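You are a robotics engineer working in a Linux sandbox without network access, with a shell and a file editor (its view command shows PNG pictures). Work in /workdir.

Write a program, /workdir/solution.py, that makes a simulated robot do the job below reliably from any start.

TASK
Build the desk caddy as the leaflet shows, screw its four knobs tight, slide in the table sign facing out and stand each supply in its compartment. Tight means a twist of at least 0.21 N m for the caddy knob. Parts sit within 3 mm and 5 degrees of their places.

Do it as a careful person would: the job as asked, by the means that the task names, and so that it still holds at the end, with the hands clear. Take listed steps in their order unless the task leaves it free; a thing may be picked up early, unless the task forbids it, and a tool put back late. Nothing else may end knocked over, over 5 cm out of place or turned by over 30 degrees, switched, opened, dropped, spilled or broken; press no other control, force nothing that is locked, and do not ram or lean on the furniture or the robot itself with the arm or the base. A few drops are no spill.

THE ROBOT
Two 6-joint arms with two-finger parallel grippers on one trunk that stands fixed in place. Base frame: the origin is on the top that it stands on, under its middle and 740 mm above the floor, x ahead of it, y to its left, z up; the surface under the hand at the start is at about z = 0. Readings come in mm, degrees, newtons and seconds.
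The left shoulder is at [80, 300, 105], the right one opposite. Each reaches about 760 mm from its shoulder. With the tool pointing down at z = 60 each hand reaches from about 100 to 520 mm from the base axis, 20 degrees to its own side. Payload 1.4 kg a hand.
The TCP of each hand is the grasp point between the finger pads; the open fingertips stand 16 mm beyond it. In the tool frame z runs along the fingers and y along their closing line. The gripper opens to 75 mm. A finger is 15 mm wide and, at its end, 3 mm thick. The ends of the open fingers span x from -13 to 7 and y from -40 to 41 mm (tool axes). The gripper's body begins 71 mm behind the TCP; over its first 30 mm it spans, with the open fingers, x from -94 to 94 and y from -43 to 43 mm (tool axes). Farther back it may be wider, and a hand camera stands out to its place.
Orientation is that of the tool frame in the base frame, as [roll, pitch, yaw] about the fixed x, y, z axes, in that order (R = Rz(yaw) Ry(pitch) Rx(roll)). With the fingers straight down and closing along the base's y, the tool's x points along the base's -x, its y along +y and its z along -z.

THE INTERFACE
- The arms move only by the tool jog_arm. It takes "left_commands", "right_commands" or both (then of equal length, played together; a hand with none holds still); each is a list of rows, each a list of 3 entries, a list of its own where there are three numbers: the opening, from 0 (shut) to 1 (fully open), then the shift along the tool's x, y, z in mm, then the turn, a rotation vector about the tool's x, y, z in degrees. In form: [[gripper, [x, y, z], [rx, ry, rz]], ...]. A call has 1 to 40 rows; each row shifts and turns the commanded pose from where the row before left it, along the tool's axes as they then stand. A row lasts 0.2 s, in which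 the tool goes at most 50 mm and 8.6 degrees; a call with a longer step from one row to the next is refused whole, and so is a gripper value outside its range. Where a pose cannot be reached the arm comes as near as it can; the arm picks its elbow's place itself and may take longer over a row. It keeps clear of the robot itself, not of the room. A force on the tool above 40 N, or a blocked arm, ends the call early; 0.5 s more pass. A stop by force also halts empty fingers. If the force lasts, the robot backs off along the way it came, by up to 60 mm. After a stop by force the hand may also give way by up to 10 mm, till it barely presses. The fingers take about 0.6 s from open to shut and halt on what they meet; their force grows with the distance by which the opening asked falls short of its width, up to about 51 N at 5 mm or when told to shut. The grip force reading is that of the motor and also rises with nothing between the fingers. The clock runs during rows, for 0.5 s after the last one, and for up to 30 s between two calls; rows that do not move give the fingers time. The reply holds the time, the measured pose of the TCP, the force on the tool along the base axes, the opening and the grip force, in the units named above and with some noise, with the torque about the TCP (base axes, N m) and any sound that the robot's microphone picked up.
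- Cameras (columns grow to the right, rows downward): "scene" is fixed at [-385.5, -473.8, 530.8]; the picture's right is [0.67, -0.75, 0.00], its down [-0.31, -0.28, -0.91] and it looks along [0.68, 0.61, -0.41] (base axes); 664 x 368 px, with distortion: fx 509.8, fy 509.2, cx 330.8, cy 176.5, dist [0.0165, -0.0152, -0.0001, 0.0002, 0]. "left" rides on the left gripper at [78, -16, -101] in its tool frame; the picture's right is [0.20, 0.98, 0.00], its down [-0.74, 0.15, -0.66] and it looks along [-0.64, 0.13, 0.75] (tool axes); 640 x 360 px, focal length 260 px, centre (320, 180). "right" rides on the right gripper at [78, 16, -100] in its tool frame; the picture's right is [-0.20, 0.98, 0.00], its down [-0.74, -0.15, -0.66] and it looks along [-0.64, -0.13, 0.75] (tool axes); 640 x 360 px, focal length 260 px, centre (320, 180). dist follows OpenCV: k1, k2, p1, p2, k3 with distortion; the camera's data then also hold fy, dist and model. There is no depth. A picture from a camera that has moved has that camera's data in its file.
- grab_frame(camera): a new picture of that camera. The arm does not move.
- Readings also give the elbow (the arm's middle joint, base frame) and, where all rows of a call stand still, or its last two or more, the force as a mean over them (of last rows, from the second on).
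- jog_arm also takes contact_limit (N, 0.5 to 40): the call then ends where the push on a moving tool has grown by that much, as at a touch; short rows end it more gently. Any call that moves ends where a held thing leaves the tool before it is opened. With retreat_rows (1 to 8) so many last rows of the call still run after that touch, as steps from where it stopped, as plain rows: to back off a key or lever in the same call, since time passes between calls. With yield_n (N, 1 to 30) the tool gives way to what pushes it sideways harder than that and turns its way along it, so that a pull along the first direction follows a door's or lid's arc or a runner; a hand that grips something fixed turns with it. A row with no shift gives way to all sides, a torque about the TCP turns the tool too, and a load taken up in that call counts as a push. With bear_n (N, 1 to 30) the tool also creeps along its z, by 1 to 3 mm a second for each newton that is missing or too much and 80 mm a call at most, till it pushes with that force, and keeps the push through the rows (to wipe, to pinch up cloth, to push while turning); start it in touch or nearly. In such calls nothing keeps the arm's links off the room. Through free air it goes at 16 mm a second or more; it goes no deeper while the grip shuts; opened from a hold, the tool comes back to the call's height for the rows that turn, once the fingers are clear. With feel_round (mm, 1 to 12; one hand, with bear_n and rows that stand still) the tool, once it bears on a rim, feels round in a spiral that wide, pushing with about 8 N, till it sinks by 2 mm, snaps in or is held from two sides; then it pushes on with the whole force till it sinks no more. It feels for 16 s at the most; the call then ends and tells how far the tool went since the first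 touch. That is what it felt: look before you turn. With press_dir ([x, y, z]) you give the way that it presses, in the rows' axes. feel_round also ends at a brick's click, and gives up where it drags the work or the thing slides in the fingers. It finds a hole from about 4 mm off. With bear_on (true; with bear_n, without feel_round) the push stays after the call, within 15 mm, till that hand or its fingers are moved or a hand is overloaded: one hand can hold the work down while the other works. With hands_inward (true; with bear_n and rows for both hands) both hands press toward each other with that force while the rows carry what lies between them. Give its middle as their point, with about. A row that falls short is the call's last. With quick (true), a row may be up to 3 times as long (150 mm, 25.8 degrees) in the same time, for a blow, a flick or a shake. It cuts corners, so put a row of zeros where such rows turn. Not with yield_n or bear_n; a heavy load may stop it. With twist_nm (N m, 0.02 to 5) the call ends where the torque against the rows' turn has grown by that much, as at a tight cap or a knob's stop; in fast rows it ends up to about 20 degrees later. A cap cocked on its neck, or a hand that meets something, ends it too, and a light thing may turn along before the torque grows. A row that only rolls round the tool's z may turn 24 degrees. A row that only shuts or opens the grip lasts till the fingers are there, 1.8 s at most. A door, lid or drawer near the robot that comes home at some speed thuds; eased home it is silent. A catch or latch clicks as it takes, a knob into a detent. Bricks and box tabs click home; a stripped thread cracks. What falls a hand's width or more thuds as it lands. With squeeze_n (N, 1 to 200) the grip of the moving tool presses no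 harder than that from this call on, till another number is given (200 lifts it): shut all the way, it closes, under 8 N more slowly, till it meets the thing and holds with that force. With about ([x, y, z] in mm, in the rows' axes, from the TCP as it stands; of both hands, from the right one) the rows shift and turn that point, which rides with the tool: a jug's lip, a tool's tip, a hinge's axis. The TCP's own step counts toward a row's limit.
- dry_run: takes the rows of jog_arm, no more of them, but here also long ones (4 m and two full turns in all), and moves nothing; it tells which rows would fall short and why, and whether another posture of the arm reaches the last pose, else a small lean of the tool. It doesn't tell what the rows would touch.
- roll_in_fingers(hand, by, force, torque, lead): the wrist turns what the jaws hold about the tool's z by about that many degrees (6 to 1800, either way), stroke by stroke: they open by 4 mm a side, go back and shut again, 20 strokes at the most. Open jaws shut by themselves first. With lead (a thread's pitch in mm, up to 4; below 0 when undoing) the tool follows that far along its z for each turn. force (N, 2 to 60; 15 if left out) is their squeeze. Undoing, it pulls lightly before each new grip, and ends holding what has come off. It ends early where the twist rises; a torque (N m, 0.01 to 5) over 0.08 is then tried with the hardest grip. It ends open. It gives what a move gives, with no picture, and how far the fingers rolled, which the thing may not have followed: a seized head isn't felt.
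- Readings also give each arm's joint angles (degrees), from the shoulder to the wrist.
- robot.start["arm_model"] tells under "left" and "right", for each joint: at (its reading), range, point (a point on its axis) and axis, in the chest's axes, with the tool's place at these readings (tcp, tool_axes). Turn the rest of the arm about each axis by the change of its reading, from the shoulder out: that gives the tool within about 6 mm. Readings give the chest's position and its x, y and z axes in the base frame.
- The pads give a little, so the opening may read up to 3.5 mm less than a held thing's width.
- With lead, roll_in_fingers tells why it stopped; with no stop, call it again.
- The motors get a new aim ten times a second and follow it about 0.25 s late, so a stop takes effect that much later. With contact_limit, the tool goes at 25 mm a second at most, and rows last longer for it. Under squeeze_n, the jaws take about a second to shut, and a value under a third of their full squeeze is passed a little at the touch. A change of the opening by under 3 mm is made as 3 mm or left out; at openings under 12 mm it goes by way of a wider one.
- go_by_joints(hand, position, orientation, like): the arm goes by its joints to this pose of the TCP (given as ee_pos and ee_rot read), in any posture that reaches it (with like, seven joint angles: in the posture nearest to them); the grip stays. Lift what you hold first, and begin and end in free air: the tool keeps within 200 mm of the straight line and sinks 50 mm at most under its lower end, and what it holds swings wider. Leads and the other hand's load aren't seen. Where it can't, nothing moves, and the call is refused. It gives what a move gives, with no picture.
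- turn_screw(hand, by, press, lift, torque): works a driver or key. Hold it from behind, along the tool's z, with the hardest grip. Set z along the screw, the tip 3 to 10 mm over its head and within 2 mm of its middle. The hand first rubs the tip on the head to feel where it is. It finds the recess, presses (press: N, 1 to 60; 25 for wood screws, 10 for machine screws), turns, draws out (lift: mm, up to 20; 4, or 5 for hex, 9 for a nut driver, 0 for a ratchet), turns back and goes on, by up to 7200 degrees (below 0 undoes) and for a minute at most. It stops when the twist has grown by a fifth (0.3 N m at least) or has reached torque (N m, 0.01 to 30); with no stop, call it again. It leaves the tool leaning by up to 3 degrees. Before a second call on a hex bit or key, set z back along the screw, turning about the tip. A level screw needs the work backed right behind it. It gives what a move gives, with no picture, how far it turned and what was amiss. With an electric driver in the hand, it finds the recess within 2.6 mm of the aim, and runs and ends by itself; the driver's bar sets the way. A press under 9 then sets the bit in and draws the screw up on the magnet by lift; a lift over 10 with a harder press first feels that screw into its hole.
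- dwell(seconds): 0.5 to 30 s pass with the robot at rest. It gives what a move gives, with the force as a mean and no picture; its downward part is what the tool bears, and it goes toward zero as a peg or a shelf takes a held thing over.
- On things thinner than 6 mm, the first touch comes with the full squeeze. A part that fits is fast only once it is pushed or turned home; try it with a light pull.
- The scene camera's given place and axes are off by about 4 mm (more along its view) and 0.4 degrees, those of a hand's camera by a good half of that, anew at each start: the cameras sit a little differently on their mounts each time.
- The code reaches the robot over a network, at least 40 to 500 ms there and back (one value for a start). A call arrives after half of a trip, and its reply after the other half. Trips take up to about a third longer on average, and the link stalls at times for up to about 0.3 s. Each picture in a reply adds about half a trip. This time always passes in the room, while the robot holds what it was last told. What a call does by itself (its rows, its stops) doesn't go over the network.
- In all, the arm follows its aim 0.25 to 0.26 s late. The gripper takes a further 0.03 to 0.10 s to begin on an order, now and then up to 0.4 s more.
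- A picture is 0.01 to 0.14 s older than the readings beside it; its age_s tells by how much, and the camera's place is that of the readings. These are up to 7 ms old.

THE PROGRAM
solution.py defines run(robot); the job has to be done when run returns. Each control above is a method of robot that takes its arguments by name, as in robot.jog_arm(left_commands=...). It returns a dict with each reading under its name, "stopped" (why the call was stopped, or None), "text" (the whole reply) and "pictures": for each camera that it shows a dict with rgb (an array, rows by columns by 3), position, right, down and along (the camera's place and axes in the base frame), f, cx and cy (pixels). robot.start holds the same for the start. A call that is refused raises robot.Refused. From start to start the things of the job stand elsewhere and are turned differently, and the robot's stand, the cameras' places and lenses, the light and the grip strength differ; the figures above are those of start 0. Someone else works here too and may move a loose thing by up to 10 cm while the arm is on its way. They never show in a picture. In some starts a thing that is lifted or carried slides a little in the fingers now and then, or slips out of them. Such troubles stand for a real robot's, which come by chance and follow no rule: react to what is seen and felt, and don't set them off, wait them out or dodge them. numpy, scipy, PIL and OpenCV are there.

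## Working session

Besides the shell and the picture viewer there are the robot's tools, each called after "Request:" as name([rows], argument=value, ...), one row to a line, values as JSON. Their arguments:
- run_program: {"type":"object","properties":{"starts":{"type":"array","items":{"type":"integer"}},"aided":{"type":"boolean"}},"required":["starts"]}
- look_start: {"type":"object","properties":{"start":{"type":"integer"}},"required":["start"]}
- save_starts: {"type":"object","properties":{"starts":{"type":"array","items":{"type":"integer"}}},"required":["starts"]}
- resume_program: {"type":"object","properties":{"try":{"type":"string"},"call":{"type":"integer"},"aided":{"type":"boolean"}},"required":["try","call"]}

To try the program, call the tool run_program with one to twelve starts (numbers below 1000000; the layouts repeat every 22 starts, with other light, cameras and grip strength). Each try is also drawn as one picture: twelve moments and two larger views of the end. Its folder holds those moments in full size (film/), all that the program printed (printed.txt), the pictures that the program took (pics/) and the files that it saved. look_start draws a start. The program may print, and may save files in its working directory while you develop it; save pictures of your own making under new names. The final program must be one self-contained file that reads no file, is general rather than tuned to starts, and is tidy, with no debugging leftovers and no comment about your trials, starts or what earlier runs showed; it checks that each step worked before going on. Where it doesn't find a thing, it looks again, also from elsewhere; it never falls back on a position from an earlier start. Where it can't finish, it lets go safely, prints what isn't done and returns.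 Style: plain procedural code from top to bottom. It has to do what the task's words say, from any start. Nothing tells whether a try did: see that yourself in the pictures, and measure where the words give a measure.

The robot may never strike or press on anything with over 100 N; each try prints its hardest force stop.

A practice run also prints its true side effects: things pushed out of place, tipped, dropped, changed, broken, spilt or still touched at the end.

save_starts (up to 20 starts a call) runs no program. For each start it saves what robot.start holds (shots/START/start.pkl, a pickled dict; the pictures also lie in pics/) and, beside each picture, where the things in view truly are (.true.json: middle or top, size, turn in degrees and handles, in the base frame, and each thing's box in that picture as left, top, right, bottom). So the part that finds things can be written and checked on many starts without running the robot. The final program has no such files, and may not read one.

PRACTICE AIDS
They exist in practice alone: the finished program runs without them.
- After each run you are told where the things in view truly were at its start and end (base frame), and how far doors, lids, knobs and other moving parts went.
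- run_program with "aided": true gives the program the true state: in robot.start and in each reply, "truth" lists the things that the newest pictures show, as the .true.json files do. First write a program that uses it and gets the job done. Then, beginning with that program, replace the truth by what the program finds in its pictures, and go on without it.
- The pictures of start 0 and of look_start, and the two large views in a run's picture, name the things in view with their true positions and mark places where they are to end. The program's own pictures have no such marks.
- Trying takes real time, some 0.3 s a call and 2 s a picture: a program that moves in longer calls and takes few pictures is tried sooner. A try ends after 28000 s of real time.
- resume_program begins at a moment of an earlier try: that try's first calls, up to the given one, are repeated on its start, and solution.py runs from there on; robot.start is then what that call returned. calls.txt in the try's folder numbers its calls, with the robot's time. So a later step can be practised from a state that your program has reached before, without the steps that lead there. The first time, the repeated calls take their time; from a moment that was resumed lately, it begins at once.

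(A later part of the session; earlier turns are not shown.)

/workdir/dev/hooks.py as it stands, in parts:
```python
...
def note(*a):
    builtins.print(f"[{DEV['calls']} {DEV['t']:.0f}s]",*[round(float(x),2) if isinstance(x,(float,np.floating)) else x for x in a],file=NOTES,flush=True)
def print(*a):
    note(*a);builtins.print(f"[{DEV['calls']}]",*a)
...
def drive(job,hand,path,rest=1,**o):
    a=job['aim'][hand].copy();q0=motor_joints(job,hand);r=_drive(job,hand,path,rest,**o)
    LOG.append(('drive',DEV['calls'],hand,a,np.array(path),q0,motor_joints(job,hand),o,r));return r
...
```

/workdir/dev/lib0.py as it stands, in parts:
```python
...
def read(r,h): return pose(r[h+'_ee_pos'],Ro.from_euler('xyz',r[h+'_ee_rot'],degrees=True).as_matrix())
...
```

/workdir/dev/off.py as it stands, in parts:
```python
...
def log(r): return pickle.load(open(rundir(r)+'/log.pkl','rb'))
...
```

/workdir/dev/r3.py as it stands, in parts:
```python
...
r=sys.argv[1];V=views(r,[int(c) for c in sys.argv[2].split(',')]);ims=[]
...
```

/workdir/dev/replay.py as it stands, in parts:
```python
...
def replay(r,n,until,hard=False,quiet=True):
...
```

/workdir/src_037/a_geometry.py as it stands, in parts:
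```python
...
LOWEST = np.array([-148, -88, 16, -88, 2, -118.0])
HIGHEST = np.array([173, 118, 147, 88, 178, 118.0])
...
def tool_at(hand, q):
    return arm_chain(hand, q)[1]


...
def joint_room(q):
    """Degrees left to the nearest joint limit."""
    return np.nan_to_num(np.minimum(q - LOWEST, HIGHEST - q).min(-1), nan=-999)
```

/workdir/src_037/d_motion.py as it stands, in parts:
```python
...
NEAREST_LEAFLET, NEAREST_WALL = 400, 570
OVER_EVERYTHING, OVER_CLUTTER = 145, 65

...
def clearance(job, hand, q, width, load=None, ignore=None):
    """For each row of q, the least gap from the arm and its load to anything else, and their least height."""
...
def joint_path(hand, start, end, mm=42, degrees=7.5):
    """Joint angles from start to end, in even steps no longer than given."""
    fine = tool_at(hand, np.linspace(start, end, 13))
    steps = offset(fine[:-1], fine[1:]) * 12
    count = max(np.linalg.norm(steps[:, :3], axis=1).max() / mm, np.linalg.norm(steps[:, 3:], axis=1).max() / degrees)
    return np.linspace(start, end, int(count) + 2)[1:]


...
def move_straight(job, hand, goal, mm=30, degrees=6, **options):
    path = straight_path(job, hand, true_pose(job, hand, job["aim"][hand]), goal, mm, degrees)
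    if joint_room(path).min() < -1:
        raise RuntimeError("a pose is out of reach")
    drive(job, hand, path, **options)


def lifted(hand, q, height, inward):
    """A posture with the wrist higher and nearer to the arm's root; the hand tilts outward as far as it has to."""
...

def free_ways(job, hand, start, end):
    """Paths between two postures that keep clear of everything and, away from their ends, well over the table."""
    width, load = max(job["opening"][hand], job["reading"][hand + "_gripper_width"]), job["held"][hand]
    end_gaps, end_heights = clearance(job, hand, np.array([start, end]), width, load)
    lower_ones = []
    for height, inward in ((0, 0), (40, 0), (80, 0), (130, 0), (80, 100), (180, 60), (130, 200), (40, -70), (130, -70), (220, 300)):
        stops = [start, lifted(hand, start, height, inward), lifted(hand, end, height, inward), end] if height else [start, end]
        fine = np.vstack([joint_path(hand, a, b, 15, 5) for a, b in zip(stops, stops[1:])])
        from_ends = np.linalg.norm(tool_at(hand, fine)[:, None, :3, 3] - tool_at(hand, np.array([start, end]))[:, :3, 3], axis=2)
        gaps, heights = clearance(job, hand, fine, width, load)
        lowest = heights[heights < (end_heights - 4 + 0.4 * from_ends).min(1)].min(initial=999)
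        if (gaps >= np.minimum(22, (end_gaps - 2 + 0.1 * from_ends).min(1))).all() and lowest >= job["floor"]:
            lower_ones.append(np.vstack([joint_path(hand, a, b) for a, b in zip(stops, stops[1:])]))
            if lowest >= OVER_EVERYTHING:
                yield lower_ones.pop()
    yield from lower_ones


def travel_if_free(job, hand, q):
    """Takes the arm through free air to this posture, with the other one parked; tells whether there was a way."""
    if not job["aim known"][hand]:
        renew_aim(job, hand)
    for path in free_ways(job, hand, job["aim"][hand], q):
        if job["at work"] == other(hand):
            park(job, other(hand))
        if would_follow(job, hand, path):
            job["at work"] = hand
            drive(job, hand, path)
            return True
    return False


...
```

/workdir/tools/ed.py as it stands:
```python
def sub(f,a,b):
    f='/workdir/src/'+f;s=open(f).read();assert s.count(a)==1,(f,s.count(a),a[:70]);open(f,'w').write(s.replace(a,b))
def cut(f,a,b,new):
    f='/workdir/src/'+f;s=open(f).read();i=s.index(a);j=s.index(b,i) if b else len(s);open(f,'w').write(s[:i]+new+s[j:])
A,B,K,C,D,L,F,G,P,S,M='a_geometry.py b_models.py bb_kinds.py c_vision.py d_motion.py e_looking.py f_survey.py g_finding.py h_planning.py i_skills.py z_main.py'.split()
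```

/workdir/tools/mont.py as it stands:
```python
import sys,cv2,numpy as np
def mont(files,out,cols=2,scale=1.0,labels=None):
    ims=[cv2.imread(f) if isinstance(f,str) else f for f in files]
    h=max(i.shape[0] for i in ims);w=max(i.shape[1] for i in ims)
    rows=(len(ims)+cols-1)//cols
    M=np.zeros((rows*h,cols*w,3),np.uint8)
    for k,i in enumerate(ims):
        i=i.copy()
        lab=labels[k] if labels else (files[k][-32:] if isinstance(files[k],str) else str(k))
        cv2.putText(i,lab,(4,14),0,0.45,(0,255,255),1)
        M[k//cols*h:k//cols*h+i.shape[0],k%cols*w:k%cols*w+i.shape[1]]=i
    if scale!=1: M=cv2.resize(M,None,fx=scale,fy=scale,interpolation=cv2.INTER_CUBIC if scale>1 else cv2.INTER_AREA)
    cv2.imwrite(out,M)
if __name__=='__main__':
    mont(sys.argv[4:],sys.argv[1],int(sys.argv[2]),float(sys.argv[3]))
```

```bash
cd /workdir && cat src/bb_kinds.py && sed -n 1,145p src/a_geometry.py | grep -v '^$' | head -130
```

```text
# ---------------------------------------------------------------- the parts and supplies

def grasp_at(point, yaw=0, tilt=0, back=0):
    """The tool's pose in a thing's frame, with the middle of the pads at this point or back from it."""
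    return pose(point, spin(Z, yaw) @ spin(Y, -tilt) @ DOWN) @ pose([2, 0, -back])


def grasps_round(height, step, tilts=(-55, -45, -30, -15, 0, 15, 30, 45, 55, 62)):
    return [grasp_at([0, 0, height], yaw, tilt, 9 * (abs(tilt) > 40)) for yaw in range(0, 360, step) for tilt in tilts]


def leaning(grasps, degrees):
    """The grasps with the hand leaning out of the pads' plane, about the fingertips."""
    tips, across = pose((grasps @ [0, 0, 12, 1])[..., :3]), np.cross([0, 0, 1], grasps[..., :3, Y])
    return tips @ pose(R=Rotation.from_rotvec(across * np.expand_dims(degrees, -1), degrees=True).as_matrix()) @ inv(tips) @ grasps


def is_round(thing):
    return len(thing["model"]["low"]) == 0


def flattened(thing, grasps):
    """The grasps as they are once the thing has turned to lie flat between the pads."""
    grasps = leaning(grasps, np.degrees(np.arcsin(grasps[..., Z, Y])))
    turn = 0.0 if is_round(thing) else wrap(np.degrees(np.arctan2(grasps[..., Y, Y], grasps[..., X, Y])), 90)
    return pose(R=spin(Z, -turn)) @ grasps


def askew(thing, grasps):
    """By how many degrees the thing has to turn between the closing pads."""
    return np.degrees(np.linalg.norm((grasps - flattened(thing, grasps))[..., :3, Y], axis=-1))


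def grasps_across(height, xs=(0,), y=0, centred=False):
    """Grasps by the faces of a plate; a centred one has the fingers' broad part in the middle, not their pads."""
    return [upright(x, y, 0, yaw) @ grasp_at([(0.32 * tilt - 9.9) * centred, 0, height], 0, tilt)
            for x in xs for yaw in (0, 180) for tilt in ((10, 20, 30) if centred else (-15, 0, 10, 20, 30))]


def kind(name, model, marks, grasps, thickness, seats, entry, count=1, look_alike=1,
         rack=False, handles=(), squeeze=200, steepest=35, swing=(), release=0, margin=0):
    """What is known about one kind of thing.

    marks are points inside it, and look_alike counts the turns at which it looks much the same.
    seats are its places in the caddy; it begins to go in at entry above them and is let go at release.
    There the hand may tilt by steepest and must be able to turn by swing.
    handles are grasps by which it can move the caddy once it is built in.
    A hand that passes it keeps off by margin more than usual.
    """
    return dict(name=name, model=model, marks=np.array(marks, float), colours=set(model["colours"]) - {OTHER},
                grasps=np.array(grasps), thickness=thickness, seats=np.array(seats), entry=entry, count=count,
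                signs=np.zeros(look_alike), rack=rack, rests=[pose([0, 0, RACK_FLOOR * rack])], handles=np.array(handles),
                squeeze=squeeze, steepest=steepest, swing=swing, release=release, margin=margin,
                standoff=model["bounds"][1][Z] - grasps[0][Z, 3] + 42)


def rack_of(plate):
    """The part of a rack in which this plate stands."""
    reach = plate["model"]["bounds"][1][X] + 8
    return dict(model=make_model([(-reach, reach, -14, 14, -RACK_FLOOR, 13, BROWN)], step=20), pose=plate["pose"], margin=0)


def plate_marks(middle=44):
    return [(0, 0, middle)] + [(x, 0, z) for x in (-40, -15, 15, 40) for z in (36, 52)]


def wall_kind(name, colour, turn, grasps):
    return kind(name + " wall", WALL[colour], plate_marks(), grasps, 8.8, [upright(0, 0, 0, turn) @ upright(0, -STUD, FLOOR)],
                62.6, look_alike=2, rack=True, handles=grasps_across(56, (-24, 24), centred=True) if colour != RED else ())


def supply_kind(name, model, height, x, y):
    return kind(name, model, [(0, 0, z) for z in (55, 25, 40, 80, 95)], grasps_round(height, 15),
                2 * model["cylinders"][:, 2].max(), [upright(x, y, FLOOR, turn) for turn in range(0, 360, 15)], 62,
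                squeeze=15, margin=5)


RACK_FLOOR = 5.0
RACK_MARKS = [(x, y, 4) for x in (-22, 0, 22) for y in (-8, 8)]
POSTS = [kind("post", POST, [(0, 0, z) for z in (45, 30, 56)] + [(x, y, 50) for x in (-8, 8) for y in (-8, 8)],
              grasps_round(56, 90) + [grasp_at([0, 0, 59], yaw + turn, tilt, back) for yaw in range(0, 360, 90) for turn in (0, -12, 12)
                                      for tilt, back in ((-30, 13), (-35, 13), (-40, 13), (30, 4), (50, 4), (58, 4))],
              24, [upright(x, y, POCKET_FLOOR, 90 * k) for k, (x, y) in enumerate(CORNERS)], 73.5,
              count=4, look_alike=4, handles=grasps_round(56, 90, (-30, -15, 0, 15, 30, 45)))]
WALLS = [wall_kind("red", RED, 0, grasps_across(53.5, y=2.2, centred=True))] + [
    wall_kind(name, colour, turn, grasps_across(46, y=2.2)) for name, colour, turn in
    (("yellow", YELLOW, 90), ("green", GREEN, 180), ("blue", BLUE, 270))]
LOWERS = [kind("lower divider", LOWER, plate_marks(24), grasps_across(44), 4,
               [upright(0, 0, FLOOR, turn) for turn in (0, 180)], 62, rack=True)]
UPPERS = [kind("upper divider", UPPER, plate_marks(), grasps_across(50, (-25, 25), centred=True), 4,
               [upright(0, 0, FLOOR, turn) for turn in (90, 270)], 62, rack=True)]
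KNOBS = [kind("knob", KNOB, [(0, 0, 8)] + [(x, y, 7) for x in (-6, 6) for y in (-6, 6)],
              [grasp_at([0, 0, height], yaw, tilt, 12) @ pose([-2, 0, 0]) for yaw in range(0, 360, 15)
               for tilt, height in ((0, 8), (20, 8), (40, 8), (-20, 9), (-30, 10), (-40, 11))], 27.6,
              [upright(x, y, RIM + 0.6, turn) for x, y in CORNERS for turn in range(0, 360, 15)], 7.4,
              count=4, steepest=5, swing=(-50, -100))]
SIGNS = [kind("table sign", SIGN, [(x, 0, z) for x in (0, -17, 17) for z in (42, 28)],
              [grasp_at([0, 0, 34], yaw, tilt, 17) @ pose([-4, 0, 0]) for yaw in (0, 180) for tilt in (-15, 0, 15, 30)]
              + [leaning(upright(0, 0, 0, yaw) @ grasp_at([x, 0, 41], 0, tilt, 16), lean)
                 for yaw in (0, 180) for x in (0, -12, 12) for tilt in (-22, -28, -34, -40) for lean in range(-18, 19, 6)], 3,
              [upright(0, -58.45, 38)], 34.3, look_alike=2, rack=True, steepest=42, release=4)]
SUPPLIES = [supply_kind("glue bottle", BOTTLE, 82, 25, 25),
            supply_kind("crayon tube", CRAYONS, 88, -25, -25),
            supply_kind("glue stick", STICK, 95, 25, -25),
            supply_kind("pencil tube", PENCILS, 98, -25, 25)]
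STEPS = [POSTS, WALLS, LOWERS, UPPERS, KNOBS, SIGNS] + [[supply] for supply in SUPPLIES]
KINDS = SUPPLIES + WALLS + UPPERS + LOWERS + SIGNS + POSTS + KNOBS


"""Builds the desk caddy: posts, walls, dividers, knobs, table sign and supplies.
Lengths are in mm, angles in degrees, poses are 4 x 4 matrices. Everything that is known about the
robot and the table is kept in one dict, `job`.
"""
import cv2
import numpy as np
from scipy import ndimage
from scipy.optimize import least_squares
from scipy.spatial import ConvexHull, KDTree
from scipy.spatial.transform import Rotation
# ---------------------------------------------------------------- poses
X, Y, Z = 0, 1, 2
DOWN = np.diag([-1.0, 1.0, -1.0])
def spin(axis, degrees):
    """Rotation matrices about one of the three axes."""
    a = np.radians(degrees)
    i, j = (axis + 1) % 3, (axis + 2) % 3
    R = np.zeros(np.shape(a) + (3, 3))
    R[..., axis, axis] = 1
    R[..., i, i] = R[..., j, j] = np.cos(a)
    R[..., j, i], R[..., i, j] = np.sin(a), -np.sin(a)
    return R
def pose(place=(0, 0, 0), R=np.eye(3)):
    T = np.zeros(np.broadcast_shapes(np.shape(place)[:-1], R.shape[:-2]) + (4, 4))
    T[..., :3, :3], T[..., :3, 3], T[..., 3, 3] = R, place, 1
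    return T
def upright(x, y, z=0.0, yaw=0.0):
    return pose([x, y, z], spin(Z, yaw))
def inv(T):
    R = np.swapaxes(T[..., :3, :3], -1, -2)
    return pose(-np.einsum("...ij,...j->...i", R, T[..., :3, 3]), R)
def apply(T, points):
    return points @ np.swapaxes(T[..., :3, :3], -1, -2) + (T[:3, 3] if T.ndim == 2 else T[..., None, :3, 3])
def raised(T, height):
    return pose([0, 0, height]) @ T
def turned(T, degrees):
    """T turned about the vertical through its origin."""
    return pose(T[..., :3, 3], spin(Z, np.array(degrees, float)) @ T[..., :3, :3])
def yaw_of(T):
    return np.degrees(np.arctan2(T[1, 0], T[0, 0]))
def levelled(T, rest):
    """The pose nearest to T in which a thing rests on the table as it does in the pose rest."""
    return pose(T[:3, 3] * [1, 1, 0]) @ turned(rest, yaw_of(T @ inv(rest)))
def wrap(degrees, period=360):
    return (degrees + period / 2) % period - period / 2
def nudge(T, step):
    """T moved in its own axes by three shifts and a rotation vector."""
    return T @ pose(step[:3], Rotation.from_rotvec(step[3:], degrees=True).as_matrix())
def offset(A, B):
    """The step that nudges A to B."""
    D = inv(A) @ B
    return np.concatenate([D[..., :3, 3], Rotation.from_matrix(D[..., :3, :3]).as_rotvec(degrees=True)], -1)
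def between(A, B, count):
    """Poses on the straight way from A to B, without A."""
    return np.array([nudge(A, offset(A, B) * k / count) for k in range(1, count + 1)])
def ramp(x, zero, one):
    return np.clip((x - zero) / (one - zero), 0, 1)
def band(x, a, b, c, d):
    return np.minimum(ramp(x, a, b), ramp(x, d, c))
# ---------------------------------------------------------------- the arms' kinematics
SIDE = {"left": 1, "right": -1}
LOWEST = np.array([-148, -88, 16, -88, 2, -118.0])
HIGHEST = np.array([173, 118, 147, 88, 178, 118.0])
UPPER_ARM, FOREARM, FOREARM_BEND, WRIST_LINK, SHOULDER_OUT = 264.0, 252.24, 13.76, 74.0, 20.0
WRIST_IN_TOOL = np.array([-44.0, 0.0, -166.3])
def arm_root(hand):
    return np.array([60.0, 300.0 * SIDE[hand], 105.0])
def arm_chain(hand, q):
    """Shoulder, elbow and the two wrist joints at the joint angles q, and the tool's pose."""
    q = np.moveaxis(np.asarray(q, float), -1, 0)
    swing, pitch = spin(Z, -SIDE[hand] * q[0]), q[1] + q[2] + q[3] - 180
    joints = [arm_root(hand) + SHOULDER_OUT * swing[..., X]]
    for length, angle in ((UPPER_ARM, q[1]), (FOREARM, q[1] + q[2] - FOREARM_BEND), (-WRIST_LINK, pitch)):
        joints.append(joints[-1] + length * (swing @ spin(Y, angle))[..., Z])
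    R = swing @ spin(Y, pitch) @ spin(X, SIDE[hand] * (q[4] - 90)) @ spin(Z, SIDE[hand] * q[5]) @ DOWN
    return joints, pose(joints[-1] - R @ WRIST_IN_TOOL, R)
def tool_at(hand, q):
    return arm_chain(hand, q)[1]
def joints_for(hand, T):
    """Joint angles for the tool pose T; not a number where it is too far away."""
    wrist = T[..., :3, 3] + T[..., :3, :3] @ WRIST_IN_TOOL - arm_root(hand)
    swing = np.degrees(np.arctan2(wrist[..., Y], wrist[..., X]))
    M = spin(Z, -swing) @ T[..., :3, :3] @ DOWN
    pitch = np.arctan2(M[..., 0, 2], M[..., 2, 2])
    lean = np.degrees(np.arcsin(np.clip(-M[..., 1, 2], -1, 1)))
    roll = np.degrees(np.arctan2(M[..., 1, 0], M[..., 1, 1]))
    out = np.hypot(wrist[..., X], wrist[..., Y]) - SHOULDER_OUT + WRIST_LINK * np.sin(pitch)
    up = wrist[..., Z] + WRIST_LINK * np.cos(pitch)
    cosine = (out ** 2 + up ** 2 - UPPER_ARM ** 2 - FOREARM ** 2) / (2 * UPPER_ARM * FOREARM)
    bend = np.arccos(np.where(np.abs(cosine) <= 1, cosine, np.nan))
    shoulder = np.degrees(np.arctan2(out, up) - np.arctan2(FOREARM * np.sin(bend), UPPER_ARM + FOREARM * cosine))
    elbow = np.degrees(bend) + FOREARM_BEND
    s = SIDE[hand]
    return np.stack([-s * swing, shoulder, elbow, 180 + np.degrees(pitch) - shoulder - elbow, 90 + s * lean, s * roll], -1)
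def joint_room(q):
    """Degrees left to the nearest joint limit."""
    return np.nan_to_num(np.minimum(q - LOWEST, HIGHEST - q).min(-1), nan=-999)
```

```bash
cd /workdir && cat dev/replay.py dev/r1.py tools/nt.sh tools/ev.sh; cat dev/m1.py; ls runs | tail -20; ls v/*.pkl
```

```text
# job=replay(run,from_ck or None,until_call): replays the logged replies; stops at the first trouble at or after until_call (or when call until_call+1 is asked with hard=True)
import os
exec(open('/workdir/dev/off.py').read().replace("/workdir/src/","/workdir/"+os.environ.get('SRC','src')+"/"))
class Halt(Exception): pass
class Replay:
    class Refused(Exception): pass
    def __init__(s,r,n,until,hard):
        L=log(r);s.C={l[1]:l for l in L if l[0]=='call'};s.V={l[1]:l[2] for l in L if l[0]=='view'};s.n=n;s.until=until;s.hard=hard
        st=[l for l in L if l[0]=='start'];p=f"/workdir/shots/{rundir(r).split('start')[-1]}/start.pkl"
        s.start=st[0][1] if st else pickle.load(open(p,'rb')) if os.path.exists(p) else None
    def __getattr__(s,name):
        def g(**k):
            if s.hard and s.n>=s.until: raise Halt()
            s.n+=1;c=s.C[s.n]
            if c[2]!=name: print('DIVERGED at',s.n,name,c[2]);raise Halt()
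            r=dict(c[4])
            if name=='grab_frame': v=s.V[s.n];r['pictures']={v['hand']:dict(rgb=cv2.imdecode(v['png'],1),f=v['f'],cx=v['c'][0]+.5,cy=v['c'][1]+.5)}
            return r
        return g
def replay(r,n,until,hard=False,quiet=True):
    global attempt,note
    R=Replay(r,n or 0,until,hard);job=dict(ck(r,n),robot=R) if n else new_job(R);old,oldnote=attempt,note
    if quiet: note=lambda *a:None
    def attempt(job,action,*a):
        def f(job,*a):
            try: action(job,*a)
            except RuntimeError:
                if R.n>=until: raise Halt()
                raise
        return old(job,action if action is recover else f,*a)
    try:
        if not n: attempt(job,survey)
        for kinds in STEPS:
            t0=job['troubles'];names=[k['name'] for k in kinds]
            if not [t for t in job['things'] if t['name'] in names and t['state']!='built']: continue
            if not(n and R.n==n): job['troubles']=0
            while (left:=[t for t in job['things'] if t['name'] in names and t['state']!='built']): job['troubles']+=not attempt(job,advance,left)
    except Halt as h:
        import traceback;e=h.__context__ or h;fr=[f for f,_ in traceback.walk_tb(e.__traceback__)];print('halt',R.n,e,[f.f_code.co_name for f in fr]);job['frames']={f.f_code.co_name:{k:v for k,v in f.f_locals.items() if k not in('job','views','open_views')} for f in fr if f.f_code.co_name not in('f','g','replay','attempt')}
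    attempt,note=old,oldnote;job.pop('robot');return job
def terms(job,hand,q,width):
    (c,r),(l,lr)=arm_balls(job,hand,q,width);G={}
    G['col']=gap_to_balls(c,r,COLUMN_BALLS[:,:3],COLUMN_BALLS[:,3]);G['own']=gap_to_balls(c,r,l[...,:5,:],lr[:5]/2);G['zone']=gap_to_zones(hand,q,width)-2
    G['wrist']=((l[..., -1, :] - arm_root(hand)) * spin(Z, -SIDE[hand] * q[..., 0])[..., X]).sum(-1) - WRIST_OFF_AXIS;G['low']=(c[...,2]-r).min(-1)
    C,R=np.concatenate([c,l],-2),np.r_[r,lr];G['room']=gap_to_room(job,C,R);G['fix']=gap_to_fixtures(job,C,R);G['things']=gap_to_things(job,C,R)
    G['other']=np.min([gap_to_balls(C,R,a[::2],b[::2]+20*(a[::2,2]>200)) for a,b in arm_balls(job,other(hand),PARKED,75)],0);G['joint']=joint_room(q)
    return G
def why_no_way(job,hand,end):
    start=job['aim'][hand];width,load=max(job["opening"][hand],job["reading"][hand+"_gripper_width"]),job["held"][hand]
    print(hand,start.round(),end.round(),tool_at(hand,start)[:3,3].round(),tool_at(hand,end)[:3,3].round(),'floor',job['floor'],'ends',clearance(job,hand,np.array([start,end]),width,load).round().ravel())
    eg,eh=clearance(job,hand,np.array([start,end]),width,load)
    for height,inward in ((0,0),(40,0),(80,0),(130,0),(80,100),(180,60),(130,200),(40,-70),(130,-70),(220,300)):
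        stops=[start,lifted(hand,start,height,inward),lifted(hand,end,height,inward),end] if height else [start,end]
        fine=np.vstack([joint_path(hand,a,b,15,5) for a,b in zip(stops,stops[1:])]);fe=np.linalg.norm(tool_at(hand,fine)[:,None,:3,3]-tool_at(hand,np.array([start,end]))[:,:3,3],axis=2)
        g,h=clearance(job,hand,fine,width,load);need=np.minimum(22,(eg-2+.1*fe).min(1));i=(g-need).argmin();G=terms(job,hand,fine[i:i+1],width)
        print(height,inward,f'{i}/{len(fine)} gap {g[i]:.0f} need {need[i]:.0f} from {fe[i].round()} low',h[h<(eh-4+.4*fe).min(1)].min(initial=999).round(),{k:int(v[0]) for k,v in G.items() if v[0]<g[i]+5})
exec(open('/workdir/dev/replay.py').read())
r,n,u=sys.argv[1],int(sys.argv[2]),int(sys.argv[3])
job=replay(r,n,u,len(sys.argv)>4);pickle.dump(job,open(f'/workdir/v/job_{r}_{u}.pkl','wb'))
F=job['frames']
if 'travel' in F: why_no_way(job,F['travel']['hand'],F['travel']['q'])
#!/bin/bash
# nt.sh RUNDIR FROM TO [exclude pattern] : notes between two calls
awk -v a=$2 -v b=$3 '{c=substr($1,2)+0; if(c>=a&&c<=b) print}' /workdir/runs/$1/notes.txt | grep -v -E "${4:-^$}" | sed -E 's/  +/ /g; s/\[ /[/g; s/ \]/]/g' | cut -c1-${5:-150}
#!/bin/bash
# ev.sh RUNDIR [pattern] : main events
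grep -E "${2:-Trouble|choice|STOPPED|seated|width|Traceback|Error}" /workdir/runs/$1/notes.txt | sed -E 's/  +/ /g; s/\[ /[/g; s/ \]/]/g' | cut -c1-${3:-130}
def relink(job):
    job.setdefault('lead',dict.fromkeys(SIDE,np.zeros(6)));job.setdefault('aim known',dict.fromkeys(SIDE,False));job.setdefault('barred',{h:[] for h in SIDE})
    for t in job['things']+job['racks']: t.setdefault('margin',0);t.setdefault('missing',False)
    for t in job['things'][1:]:
        k=[k for k in KINDS if k['name']==t['name']][0]
        t.update({a:b for a,b in k.items() if a!='signs'})
    job['caddy']['model']=joined([(BASE,np.eye(4))]+[(t['model'],t['seat']) for t in job['things'] if is_in(t)]) if any(is_in(t) for t in job['things']) else BASE
def main(robot):
    job=new_job(Spy(robot)) if STATE is None else restore(robot)
    if STATE is not None: relink(job)
    if STATE is not None or any(attempt(job,survey) for _ in range(3)):
        for kinds in STEPS[:globals().get('LAST',99)]:
            if not do_step(job,kinds): break
    finish_job(job)
030_start0
031_start0
032_start110
032_start111
032_start113
032_start116
032_start120
032_start123
033_start0
034_start111
035_start0
036_start9
037_start221
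037_start225
037_start227
037_start229
037_start237
037_start238
037_start239
037_start240
v/job_037_start221_1398.pkl
v/job_037_start221_1399.pkl
v/job_037_start225_140.pkl
v/job_037_start237_140.pkl
v/job_037_start239_351.pkl
v/job_037_start240_1303.pkl
v/job_037_start240_270.pkl
v/job_037_start240_496.pkl
```

```bash
cd /workdir && cat > /tmp/e1.py <<'EOF'
exec(open('/workdir/tools/ed.py').read())
cut(D,'def free_ways(','def travel_if_free(','''def path_through(hand, stops, *steps):
    return np.vstack([joint_path(hand, a, b, *steps) for a, b in zip(stops, stops[1:])])


def risk_of(job, hand, stops):
    """How much room the way through these postures lacks: 0 if it is wide and high, under 1 if it is wide.

    From BLOCKED on it may not be taken. Near its ends no more room is asked for than the ends have.
    """
    fine = np.vstack([stops[0], path_through(hand, stops, 15, 5)])
    places, width = tool_at(hand, fine)[:, :3, 3], max(job["opening"][hand], job["reading"][hand + "_gripper_width"])
    from_ends = np.linalg.norm(places[:, None] - places[[0, -1]], axis=2)
    gaps, heights = clearance(job, hand, fine, width, job["held"][hand])

    def lack(room, wanted, less, growth):
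        return np.maximum(np.minimum(wanted, (room[[0, -1]] - less + growth * from_ends).min(1)) - room, 0)

    missing, narrow = lack(gaps, 6, 2, 0.1) + lack(heights, job["floor"], 4, 0.4), lack(gaps, 22, 2, 0.1)
    return (missing.any() * BLOCKED + 4 * (missing.max() + missing.mean()) + narrow.any() + narrow.max() + narrow.mean()
            + lack(heights, OVER_EVERYTHING, 4, 0.4).any() / 2)


def eased_way(job, hand, stops):
    """The risk and the stops of a way with more room, found by shifting those between its ends by chance."""
    stops = np.array([stops[0]] + [(a * (2 - k) + b * k) / 2 for a, b in zip(stops, stops[1:]) for k in (1, 2)])
    risk = risk_of(job, hand, stops)
    for spread in np.geomspace(25, 3, 150):
        first, last = np.sort(job["random"].integers(1, len(stops) - 1, 2))
        other_stops, shift = stops.copy(), job["random"].normal(0, spread, 6) * (job["random"].random(6) < 0.5)
        other_stops[first:last + 1] = np.clip(stops[first:last + 1] + shift, LOWEST, HIGHEST)
        other_risk = risk_of(job, hand, other_stops)
        if other_risk < risk:
            risk, stops = other_risk, other_stops
        if risk < 1:
            break
    return risk, stops


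def free_ways(job, hand, start, end):
    """Stops for ways between two postures that keep clear of everything, those with the most room first."""
    ways = []
    for height, inward in ((0, 0), (40, 0), (80, 0), (130, 0), (80, 100), (180, 60), (130, 200), (40, -70), (130, -70), (220, 300)):
        stops = [start, lifted(hand, start, height, inward), lifted(hand, end, height, inward), end] if height else [start, end]
        ways.append((risk_of(job, hand, stops), stops))
        if ways[-1][0] == 0:
            yield stops
    ways.sort(key=lambda way: way[0])
    yield from [stops for risk, stops in ways if 0 < risk < 1]
    for risk, stops in (eased_way(job, hand, stops) for risk, stops in [way for way in ways if way[0] >= 1][:3]):
        note("eased way", risk)
        if risk < BLOCKED:
            yield stops


''')
sub(D,'''    for path in free_ways(job, hand, job["aim"][hand], q):
''','''    for stops in free_ways(job, hand, job["aim"][hand], q):
        path = path_through(hand, stops)
''')
sub(D,'OVER_EVERYTHING, OVER_CLUTTER = 145, 65','OVER_EVERYTHING, OVER_CLUTTER, BLOCKED = 145, 65, 100')
sub(D,'''    if joint_room(path).min() < -1:
        raise RuntimeError("a pose is out of reach")
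    drive(job, hand, path, **options)''','''    if joint_room(path).min() < -7:
        raise RuntimeError("a pose is out of reach")
    drive(job, hand, np.clip(path, LOWEST - 1, HIGHEST + 1), **options)''')
sub(A,'LOWEST = np.array([-148, -88, 16, -88, 2, -118.0])','LOWEST = np.array([-148, -88, 29, -88, 2, -118.0])')
EOF
python3 /tmp/e1.py; cat > dev/p1.py <<'EOF'
exec(open('/workdir/dev/replay.py').read())
import glob,time
for f in sorted(glob.glob('/workdir/v/job_037*.pkl')):
    job=pickle.load(open(f,'rb'));F=job['frames']
    if 'travel' not in F: print(f,'no travel');continue
    hand,q=F['travel']['hand'],F['travel']['q'];t=time.time()
    print(f.split('/')[-1],hand,job['aim'][hand].round(),q.round())
    for k,s in enumerate(free_ways(job,hand,job['aim'][hand],q)):
        print('   way',k,round(risk_of(job,hand,s),1),len(path_through(hand,s)),round(time.time()-t,1))
        if k==2:break
    print('  time',round(time.time()-t,1))
EOF
python3 dev/p1.py
```

```text
job_037_start221_1398.pkl right [-68. -38. 132.  74.  97.  25.] [26.  8. 83. 76. 90. -0.]
eased way 0.0
   way 0 0.0 54 1.9
eased way 0.0
   way 1 0.0 29 2.0
eased way 0.0
   way 2 0.0 46 2.2
  time 2.2
job_037_start221_1399.pkl right [-68. -36. 122.  81.  97.  25.] [26.  9. 82. 77. 93. 14.]
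eased way 0.0
   way 0 0.0 39 0.5
eased way 0.0
   way 1 0.0 51 1.1
eased way 0.0
   way 2 0.0 31 1.2
  time 1.2
job_037_start225_140.pkl left [-101.  -16.  111.   78.   71.   32.] [-15. -30.  85.  75.  90.   0.]
eased way 0.0
   way 0 0.0 57 1.2
eased way 0.0
   way 1 0.0 30 1.3
eased way 0.0
   way 2 0.0 17 1.4
  time 1.4
job_037_start237_140.pkl right [-65. -10. 119.  16. 102.  98.] [-15. -30.  85.  75.  90.   0.]
eased way 0.0
   way 0 0.0 30 0.2
eased way 0.0
   way 1 0.0 29 0.5
eased way 0.0
   way 2 0.0 21 0.6
  time 0.6
job_037_start239_351.pkl left [-29.  -6. 124.  87.  95.   1.] [-91.  11. 106.  70.  62.  80.]
eased way 0.0
   way 0 0.0 54 1.3
eased way 0.0
   way 1 0.0 49 2.0
eased way 0.0
   way 2 0.0 40 2.7
  time 2.7
job_037_start240_1303.pkl right [ 50.  -5. 105.  79.  91.  27.] [-62. -20. 133.  82.  83.  27.]
   way 0 0.0 18 0.0
   way 1 0.0 22 0.0
   way 2 0.0 24 0.0
  time 0.0
job_037_start240_270.pkl right [ 41. -30. 118.  82.  77. -56.] [ 41. -30. 118.  83.  77. -55.]
   way 0 0.0 1 0.0
   way 1 0.0 5 0.0
   way 2 0.0 7 0.1
  time 0.1
job_037_start240_496.pkl right [ -10.  -27.  134.   76.   71. -100.] [ 56. -15. 114.  63. 103.  36.]
eased way 2.33
   way 0 2.3 65 10.3
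eased way 0.0
   way 1 0.0 39 11.2
eased way 0.0
   way 2 0.0 70 14.1
  time 14.1
```

```bash
cd /workdir && python3 - <<'EOF'
exec(open('/workdir/tools/ed.py').read())
sub(D,'for spread in np.geomspace(25, 3, 150):','for spread in [4, 9, 20] * 45:')
EOF
tools/nt.sh 037_start240 1240 1345 'lag|settle|signs' 260 | head -120
```

```text
[1240 1881s] turn 3.5 False 0.33 [-0.8, -0.5, 13.6] 26.6 19.11
[1241 1882s] turn 3.5 False 0.41 [-2.8, 0.8, 12.2] 26.6 18.85
[1242 1884s] turn 3.5 False 0.47 [-3.3, 0.4, 12.0] 26.6 18.79
[1242 1884s] PULLED [0.2 0.21 0.21 0.23 0.27 0.3 0.27 0.23 0.31 0.37] 0.1
[1245 1888s] CHECKPOINT before table sign
[1245 1888s] direct table sign inf
[1245 1888s] choice slide_caddy right yellow wall inf 10.0 [280.21 -146.07] 160.36
[1249 1923s] locate caddy 0.89 0.75 [17.05 -25.48 1.49 -0.26 -0.7 -21.54]
[1250 1925s] CHECKPOINT before table sign
[1250 1925s] direct table sign inf
[1250 1925s] Trouble: no hand can bring the table sign to its seat
[1251 1940s] CHECKPOINT before table sign
[1251 1940s] direct table sign inf
[1251 1940s] Trouble: no hand can bring the table sign to its seat
[1252 1959s] CHECKPOINT before table sign
[1252 1959s] direct table sign inf
[1252 1959s] Trouble: no hand can bring the table sign to its seat
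[1253 1976s] CHECKPOINT before table sign
[1253 1976s] direct table sign inf
[1253 1976s] choice slide_caddy right green wall inf 10.0 [309.95 -138.57] 78.81
[1256 1998s] locate caddy 0.82 0.76 [-0.43 -0.61 -0.28 0.64 0.17 0.12]
[1257 1998s] reach miss [0.06 1.59 -34.2 0.63 0.01 0.32]
[1259 2000s] locate caddy 0.79 0.76 [0.66 1.16 -0.3 -0.22 0.1 0.16]
[1259 2000s] reach miss [0.85 -2.78 -1.5 -0.12 -0.2 0.22]
[1261 2002s] locate caddy 0.79 0.74 [0.11 -0.09 0. -0.02 -0.02 0.02]
[1261 2002s] reach miss [-0.42 -0.04 -0.76 -0.06 0.02 0.04]
[1263 2006s] width 7.3 8.8
[1268 2014s] locate caddy 0.84 0.75 [-1.61 2.54 1.37 0.4 -0.46 -3.52]
[1268 2014s] CHECKPOINT before table sign
[1268 2014s] direct table sign inf
[1268 2014s] Trouble: no hand can bring the table sign to its seat
[1269 2039s] CHECKPOINT before table sign
[1269 2039s] direct table sign inf
[1269 2039s] choice relay right pencil tube inf 0.0 [182.48 -128.95] 68.85
[1272 2070s] locate pencil tube 0.99 0.94 [-0.97 -0.78 -0.15 -0.69 0.7 -0.]
[1273 2070s] reach miss [-0.85 -1.05 -27.88 -0.92 -7.82 -0.25]
[1275 2072s] locate pencil tube 0.98 0.95 [0.53 -0. 0.33 0.16 -0.08 -0.]
[1275 2072s] reach miss [0.26 -0. 0.63 0.11 0.07 -0.14]
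[1277 2073s] locate pencil tube 0.99 0.95 [0.64 -0.09 0.03 0.01 -0.01 -0.]
[1277 2073s] at grasp [0.61 0.04 -0.45 0.12 0.06 -0.34]
[1278 2077s] width 33.4 35.0
[1281 2079s] in hand pencil tube 0.94 0.94 [-1.06 0.24 0.36 0.14 0.26 -0.] [-1.06 0.24 0.36 0.14 0.26 -0.]
[1284 2084s] in hand pencil tube 0.88 0.88 [-0.03 0.06 0.07 0.03 -0.02 0.] [-1.09 0.3 0.43 0.16 0.24 0.]
[1286 2086s] in hand pencil tube 0.88 0.89 [-0.02 0.05 -0.05 0.06 0. 0.] [-1.09 0.33 0.34 0.21 0.25 -0.]
[1288 2089s] in hand pencil tube 0.89 0.91 [-0.04 0.06 0.15 0. 0.01 -0.] [-1.13 0.36 0.51 0.17 0.26 0.]
[1294 2097s] locate pencil tube 0.93 0.88 [-4.18 1.4 0.87 0.36 -0.31 -0.]
[1294 2097s] CHECKPOINT before table sign
[1294 2097s] direct table sign 6.01
[1294 2097s] choice build right table sign 6.01 34.0 [0. -58.45] 0.0
[1303 2097s] Trouble: there is no free way
[1304 2100s] CHECKPOINT before table sign
[1304 2100s] direct table sign 6.02
[1304 2100s] choice build right table sign 6.02 30.27 [0. -58.45] 0.0
[1307 2106s] locate table sign 0.78 0.95 [-0.19 1.12 1.21 -0.31 0.01 -179.65]
[1308 2107s] CHECKPOINT before table sign
[1308 2107s] direct table sign 7.28
[1308 2107s] choice build right table sign 7.28 30.27 [0. -58.45] 0.0
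[1311 2116s] locate table sign 0.92 0.99 [2.09 1.65 0.71 -0.94 -0.08 -0.01]
[1312 2116s] reach miss [-6.2 1.84 -19.14 0.86 -13.18 0.29]
[1314 2118s] locate table sign 1.0 0.99 [-0.4 1.14 -0.55 0.16 0.13 0.06]
[1314 2118s] reach miss [-0.33 1.75 0.37 -0.49 0.05 -0.14]
[1316 2120s] locate table sign 0.88 0.99 [-0.12 0.06 0.22 -0.09 0.24 -0.09]
[1316 2120s] reach miss [-0.79 -0.79 0.77 0.25 0.01 0.26]
[1318 2122s] locate table sign 0.93 0.99 [-1.28 0.66 0.47 -0.05 -0.1 0.38]
[1318 2122s] at grasp [1.72 1.17 0.16 -0.17 -0.41 0.23]
[1319 2125s] width 3.3 4.95
[1322 2127s] in hand table sign 0.41 0.66 [14.27 0.09 2.08 -0.31 -17.5 -0.25] [14.27 0.09 2.08 -0.31 -17.5 -0.25]
[1322 2127s] Trouble: there is no free way
[1323 2129s] CHECKPOINT before table sign
[1323 2129s] direct table sign inf
[1323 2129s] Trouble: no hand can bring the table sign to its seat
[1324 2133s] CHECKPOINT before table sign
[1324 2133s] direct table sign inf
[1324 2133s] Trouble: no hand can bring the table sign to its seat
[1325 2136s] CHECKPOINT before table sign
[1325 2136s] direct table sign inf
[1325 2136s] Trouble: no hand can bring the table sign to its seat
[1329 2145s] in hand table sign 0.6 0.57 [-0.23 -0.27 0.68 -0.18 0.29 -0.07] [-0.23 -0.18 0.67 -0.53 0.29 -0.34]
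[1331 2147s] in hand table sign 0.58 0.59 [-0.16 -0.16 0.39 -0.16 0.2 -0.04] [-0.27 -0.21 0.73 -0.61 0.34 -0.35]
[1333 2150s] in hand table sign 0.59 0.59 [-0.06 -0.03 0.07 -0.07 0.01 -0.02] [-0.29 -0.21 0.74 -0.6 0.3 -0.36]
[1339 2157s] locate table sign 0.37 0.33 [3.08 7.85 0.25 -0.25 1.69 18.22]
[1339 2157s] locate table sign 0.4 0.0 [3.96 27.17 -0.71 -1.6 0.88 -148.83]
[1339 2157s] Trouble: the table sign is not where it was
[1344 2165s] Not done: glue bottle, crayon tube, glue stick, pencil tube, table sign
[1344 2165s] real time 3342.46
```

```bash
cd /workdir && cat dev/r3.py; for r in runs/03[2-7]_*; do grep -H "in hand" $r/notes.txt | sed -E 's/  +/ /g; s/\[ /[/g; s/ \]/]/g' | awk -F'[][]' '{n=split($4,a," "); m=0; for(i=1;i<=n;i++){v=a[i]<0?-a[i]:a[i]; if(v>m)m=v}; if(m>3) print}' | cut -c6-130; done
```

```text
exec(open('/workdir/dev/bench.py').read())
# r3.py RUN calls : pictures with the held thing drawn as believed before the fit
r=sys.argv[1];V=views(r,[int(c) for c in sys.argv[2].split(',')]);ims=[]
for c,v in V.items():
    job=job_of(v);t=job['held'][v['hand']]
    for B in ([],[t,fing(v)]): im=draw(v,B,s=1);cv2.putText(im,f'{c}',(5,20),0,.6,(0,255,255),2);ims.append(im)
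cv2.imwrite('/workdir/v/v2.png',np.vstack([np.hstack(ims[i:i+2]) for i in range(0,len(ims),2)]))
032_start110/notes.txt:[1089 1978s] in hand pencil tube 0.93 0.93 [0.73 -0.11 3.19 -0.14 0.16 0.] [0.73 -0.11 3.19 -0.14 0.16
032_start111/notes.txt:[389 701s] in hand yellow wall 0.63 0.54 [1.91 0.24 -3.36 -0.41 -0.32 0.42] [1.91 0.24 -3.36 -0.41 -0.
032_start120/notes.txt:[1068 1961s] in hand table sign 0.82 0.81 [3.52 0. -0.32 0.34 -2.4 0.53] [1.72 0.59 -0.05 0.87 -1.46 0
032_start120/notes.txt:[1224 2348s] in hand pencil tube 0.88 0.92 [0.94 3.16 -0.8 1.91 0.09 -0.] [0.94 3.16 -0.8 1.91 0.09 -0
032_start123/notes.txt:[974 2000s] in hand knob 0.55 0.73 [0.3 -0.29 -0.06 -11.92 -11.44 0.03] [-0.57 -0.04 0.07 -12.37 -12.2
032_start123/notes.txt:[986 2042s] in hand knob 0.58 0.71 [-1.52 1.26 -1.36 -4.69 -4.93 0.06] [-1.5 0.71 -1.02 -4.14 -4.89 0.
037_start227/notes.txt:[402 693s] in hand yellow wall 0.0 0.57 [13.08 0.18 -8.45 0.14 -0.74 -0.07] [13.08 0.18 -8.45 0.14 -0.
037_start227/notes.txt:[575 1046s] in hand yellow wall 0.43 0.51 [2.3 0.17 3.86 -1.04 -3.14 1.1] [3.44 0.32 4.55 -1.04 -2.53 
037_start227/notes.txt:[920 1754s] in hand yellow wall 0.33 0.57 [-4.64 0.58 3.52 -0.25 0.62 -0.52] [-3.88 0.7 4.24 -1.33 1.9
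037_start227/notes.txt:[1072 2067s] in hand yellow wall 0.29 0.43 [-2.3 0.28 -3.79 0.58 4.38 -0.03] [-1.85 0.96 -2.13 -0.75 5
037_start238/notes.txt:[1743 2809s] in hand knob 0.37 0.74 [0.37 0.34 -1.94 -4.49 16.25 -0.13] [0.32 0.57 -1.87 -4.29 17.39 -
037_start240/notes.txt:[1322 2127s] in hand table sign 0.41 0.66 [14.27 0.09 2.08 -0.31 -17.5 -0.25] [14.27 0.09 2.08 -0.31 -grep: runs/036_start9/notes.txt: No such file or directory
```

```bash
cd /workdir && cat dev/off.py | head -60; python3 - <<'EOF'
exec(open('/workdir/dev/off.py').read())
L=log('037_start240')
for l in L:
    if l[0]=='call' and 1294<l[1]<1304: print(l[1],l[2],l[4]['text'][:420].replace('\n',' | '))
EOF
```

```text
import glob,sys,pickle
sys.path.insert(0,'/workdir/tools')
from mont import mont
for f in sorted(glob.glob('/workdir/src/*.py')): exec(compile(open(f).read(),f,'exec'))
np.set_printoptions(precision=2,suppress=True,linewidth=190)
def note(*a): print(*[round(float(x),2) if isinstance(x,(float,np.floating)) else x for x in a])
def checkpoint(*a): pass
def rundir(r): return sorted(glob.glob(f'/workdir/runs/{r}*'))[0]
def log(r): return pickle.load(open(rundir(r)+'/log.pkl','rb'))
def ck(r,c): return pickle.load(open(rundir(r)+f'/ck_{c}.pkl','rb'))
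def toview(d):
    rgb=cv2.imdecode(d['png'],1);v=dict(rgb=rgb,like=colour_maps(rgb,d.get('tint',USUAL_TINT)),focal=d['f'],centre=d['c'],camera=d['camera'],hand=d['hand'],joints=d['joints'],tool=d['tool'],fingers=finger_model(d['width']),things=d['things'],width=d['width'])
    v['free']=d['free'] if 'free' in d else open_view(dict(mount={d['hand']:inv(d['tool'])@d['camera']},held={d['hand']:None}),d['hand'],d['width']);return v
def views(r,calls=None): return {l[1]:toview(l[2]) for l in log(r) if l[0]=='view' and (calls is None or l[1] in calls)}
def draw(view,bodies=(),s=2,crop=None,gamma=.8):
    im=cv2.resize(np.clip(255*(view['rgb']/255)**gamma,0,255).astype(np.uint8)[...,::-1],None,fx=s,fy=s,interpolation=cv2.INTER_CUBIC)
    for n,b in enumerate(bodies):
        E=visible_edges(view,[b]+[c for c in bodies if c is not b]) if len(b['model']['points']) else None
        for p,N in zip((project(view,apply(b['pose'],E['points']))+.5)*s-.5,E['normals']):
            t=np.array([N[1],-N[0]])*s*.4;cv2.line(im,tuple(np.round((p-t)*8).astype(int)),tuple(np.round((p+t)*8).astype(int)),(255,0,255),1,cv2.LINE_AA,3)
    im=im[::-1,::-1].copy()
    if crop: x,y,a,b=crop;im=im[max(0,int((y-b)*s)):int((y+b)*s),max(0,int((x-a)*s)):int((x+a)*s)].copy()
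    return im
def classes(view):
    pal=np.array([[120,160,120],[120,190,230],[30,70,140],[0,0,255],[0,255,255],[0,255,0],[255,0,0],[200,200,0],[255,255,255],[0,140,255],[255,0,160],[60,60,60],[0,0,0]],float)
    M=view['like'].astype(float);return (pal[M.argmax(0)]*M.max(0)[...,None]).astype(np.uint8)[::-1,::-1].copy()
class Fake:
    def __init__(s,n): s.start=pickle.load(open(f'/workdir/shots/{n}/start.pkl','rb'))
def pfit(builder,p0,cases,rounds=4,prior=2.0,leeway=(3,3,3,2,2,2)):
    """cases: [view,pose,other bodies]; fits the builder's parameters and every pose"""
    from scipy.spatial import cKDTree
    p=np.array(p0,float);n=len(p)
    for it in range(rounds):
        M=builder(*p);P=[builder(*(p+.1*e)) for e in np.eye(n)];H=np.eye(n)/prior**2;g=(np.array(p0)-p)/prior**2;res=[]
        for c in cases:
            v=c[0];b=dict(model=M,pose=c[1]);B=[b]+c[2];fit(v,B,leeway,stages=ROUGH_TO_FINE[(0 if it==0 else 3):]);c[1]=b['pose']
            E=visible_edges(v,B);px=project(v,apply(b['pose'],E['points']));sh,cl=match_by_contrast(v,px,E,2.5 if it<rounds-2 else 1.5)
            w=cl/(1+(sh/.7)**2);J=[]
            def allpts(m):
                eye=apply(inv(b['pose']),v['camera'][:3,3]);pts=[m['points']];ds=[m['directions']]
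                for x,y,r,z0,z1,_ in m['cylinders']:
                    dx,dy=eye[:2]-(x,y)
                    if np.hypot(dx,dy)>1.2*r and z1-z0>=2:
                        hs=spaced(z0,z1,m['step'])[:,None]*[0,0,1]
                        for a in np.arctan2(dy,dx)+np.arccos(r/np.hypot(dx,dy))*np.array([1,-1]): pts.append([x+r*np.cos(a),y+r*np.sin(a),0]+hs);ds.append(np.tile([0,0,1.],(len(hs),1)))
                return np.vstack(pts),np.vstack(ds)
            A,D=allpts(M);d0=D[cKDTree(A).query(E['points'])[1]]
            for m in P:
                A2,D2=allpts(m);k=cKDTree(np.c_[A2,10*D2]).query(np.c_[E['points'],10*d0])[1];dl=A2[k]-E['points'];dl-=(dl*(d0+D2[k])/2).sum(1)[:,None]*(d0+D2[k])/2;dl[np.linalg.norm(dl,axis=1)>.3]=0
                J.append(((project(v,apply(b['pose'],E['points']+dl))-px)*E['normals']).sum(1)/.1)
            for e in np.eye(6): J.append(((project(v,apply(nudge(b['pose'],.01*e),E['points']))-px)*E['normals']).sum(1)/.01)
            J=np.array(J).T;A_=J.T@(J*w[:,None])*4;A_[n:,n:]+=np.diag(1/np.square(leeway));b_=J.T@(w*sh)*4
            K=A_[:n,n:]@np.linalg.inv(A_[n:,n:]);H+=A_[:n,:n]-K@A_[n:,:n];g+=b_[:n]-K@b_[n:];res.append(np.sqrt((w*sh**2).sum()/w.sum()))
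        p=p+np.linalg.solve(H,g);print(p,'sd',np.sqrt(np.diag(np.linalg.inv(H))),'rms',np.mean(res).round(2))
    return p
def th(v,n): return next(t for t in v['things'] if t['name']==n)
def fing(v): return dict(model=v['fingers'],pose=v['tool'])
import json
def old_survey(r):
    job=pickle.load(open(sorted(glob.glob(rundir(r)+'/ck_*.pkl'))[0],'rb'));V=[]
1295 dry_run right hand would fall short: row 18 (row 18: the arm would meet the robot's body; short by 8.0 mm and 1.0 degrees; no clear posture reaches the last pose from here)
1296 dry_run right hand would fall short: row 22 (row 22: the arm would meet the robot's body; short by 8.0 mm and 1.0 degrees; no clear posture reaches the last pose from here)
1297 dry_run right hand would fall short: row 24 (row 24: the arm would meet the robot's body; short by 6.0 mm and 1.0 degrees; no clear posture reaches the last pose from here)
1298 dry_run right hand would fall short: row 22 (row 22: the arm would meet the robot's body; short by 8.0 mm and 1.0 degrees; no clear posture reaches the last pose from here)
1299 dry_run right hand would fall short: row 27 (row 27: the arm would meet the robot's body; short by 6.0 mm and 1.0 degrees; no clear posture reaches the last pose from here)
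1300 dry_run right hand would fall short: row 25 (row 25: the arm would meet the robot's body; short by 6.0 mm and 1.0 degrees; no clear posture reaches the last pose from here)
1301 dry_run right hand would fall short: row 27 (row 27: the arm would meet the robot's body; short by 6.0 mm and 1.0 degrees; no clear posture reaches the last pose from here)
1302 dry_run right hand would fall short: row 29 (row 29: the arm would meet the robot's body; short by 7.0 mm and 1.0 degrees; no clear posture reaches the last pose from here)
1303 dry_run right hand would fall short: row 22 (row 22: the arm would meet the robot's body; short by 6.0 mm and 0.0 degrees; no clear posture reaches the last pose from here)
```

```bash
cd /workdir && python3 dev/r3.py 037_start240 1318,1322,1329 && python3 - <<'EOF'
exec(open('/workdir/dev/off.py').read())
L=log('037_start240')
for l in L:
    if l[0]=='call' and 1316<l[1]<1323 and l[2]=='jog_arm': r=l[4];print(l[1],l[2],r['right_ee_pos'],r['right_ee_rot'],r['right_wrist_force'],r['right_gripper_width'],r['right_finger_force'],[ (t['name'],t.get('middle',t.get('top'))) for t in r.get('truth',[]) if 'sign' in t['name']])
EOF
```

```text
Traceback (most recent call last):
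  File "/workdir/dev/r3.py", line 6, in <module>
    for B in ([],[t,fing(v)]): im=draw(v,B,s=1);cv2.putText(im,f'{c}',(5,20),0,.6,(0,255,255),2);ims.append(im)
                                  ~~~~^^^^^^^^^
  File "<string>", line 18, in draw
TypeError: 'NoneType' object is not subscriptable
```

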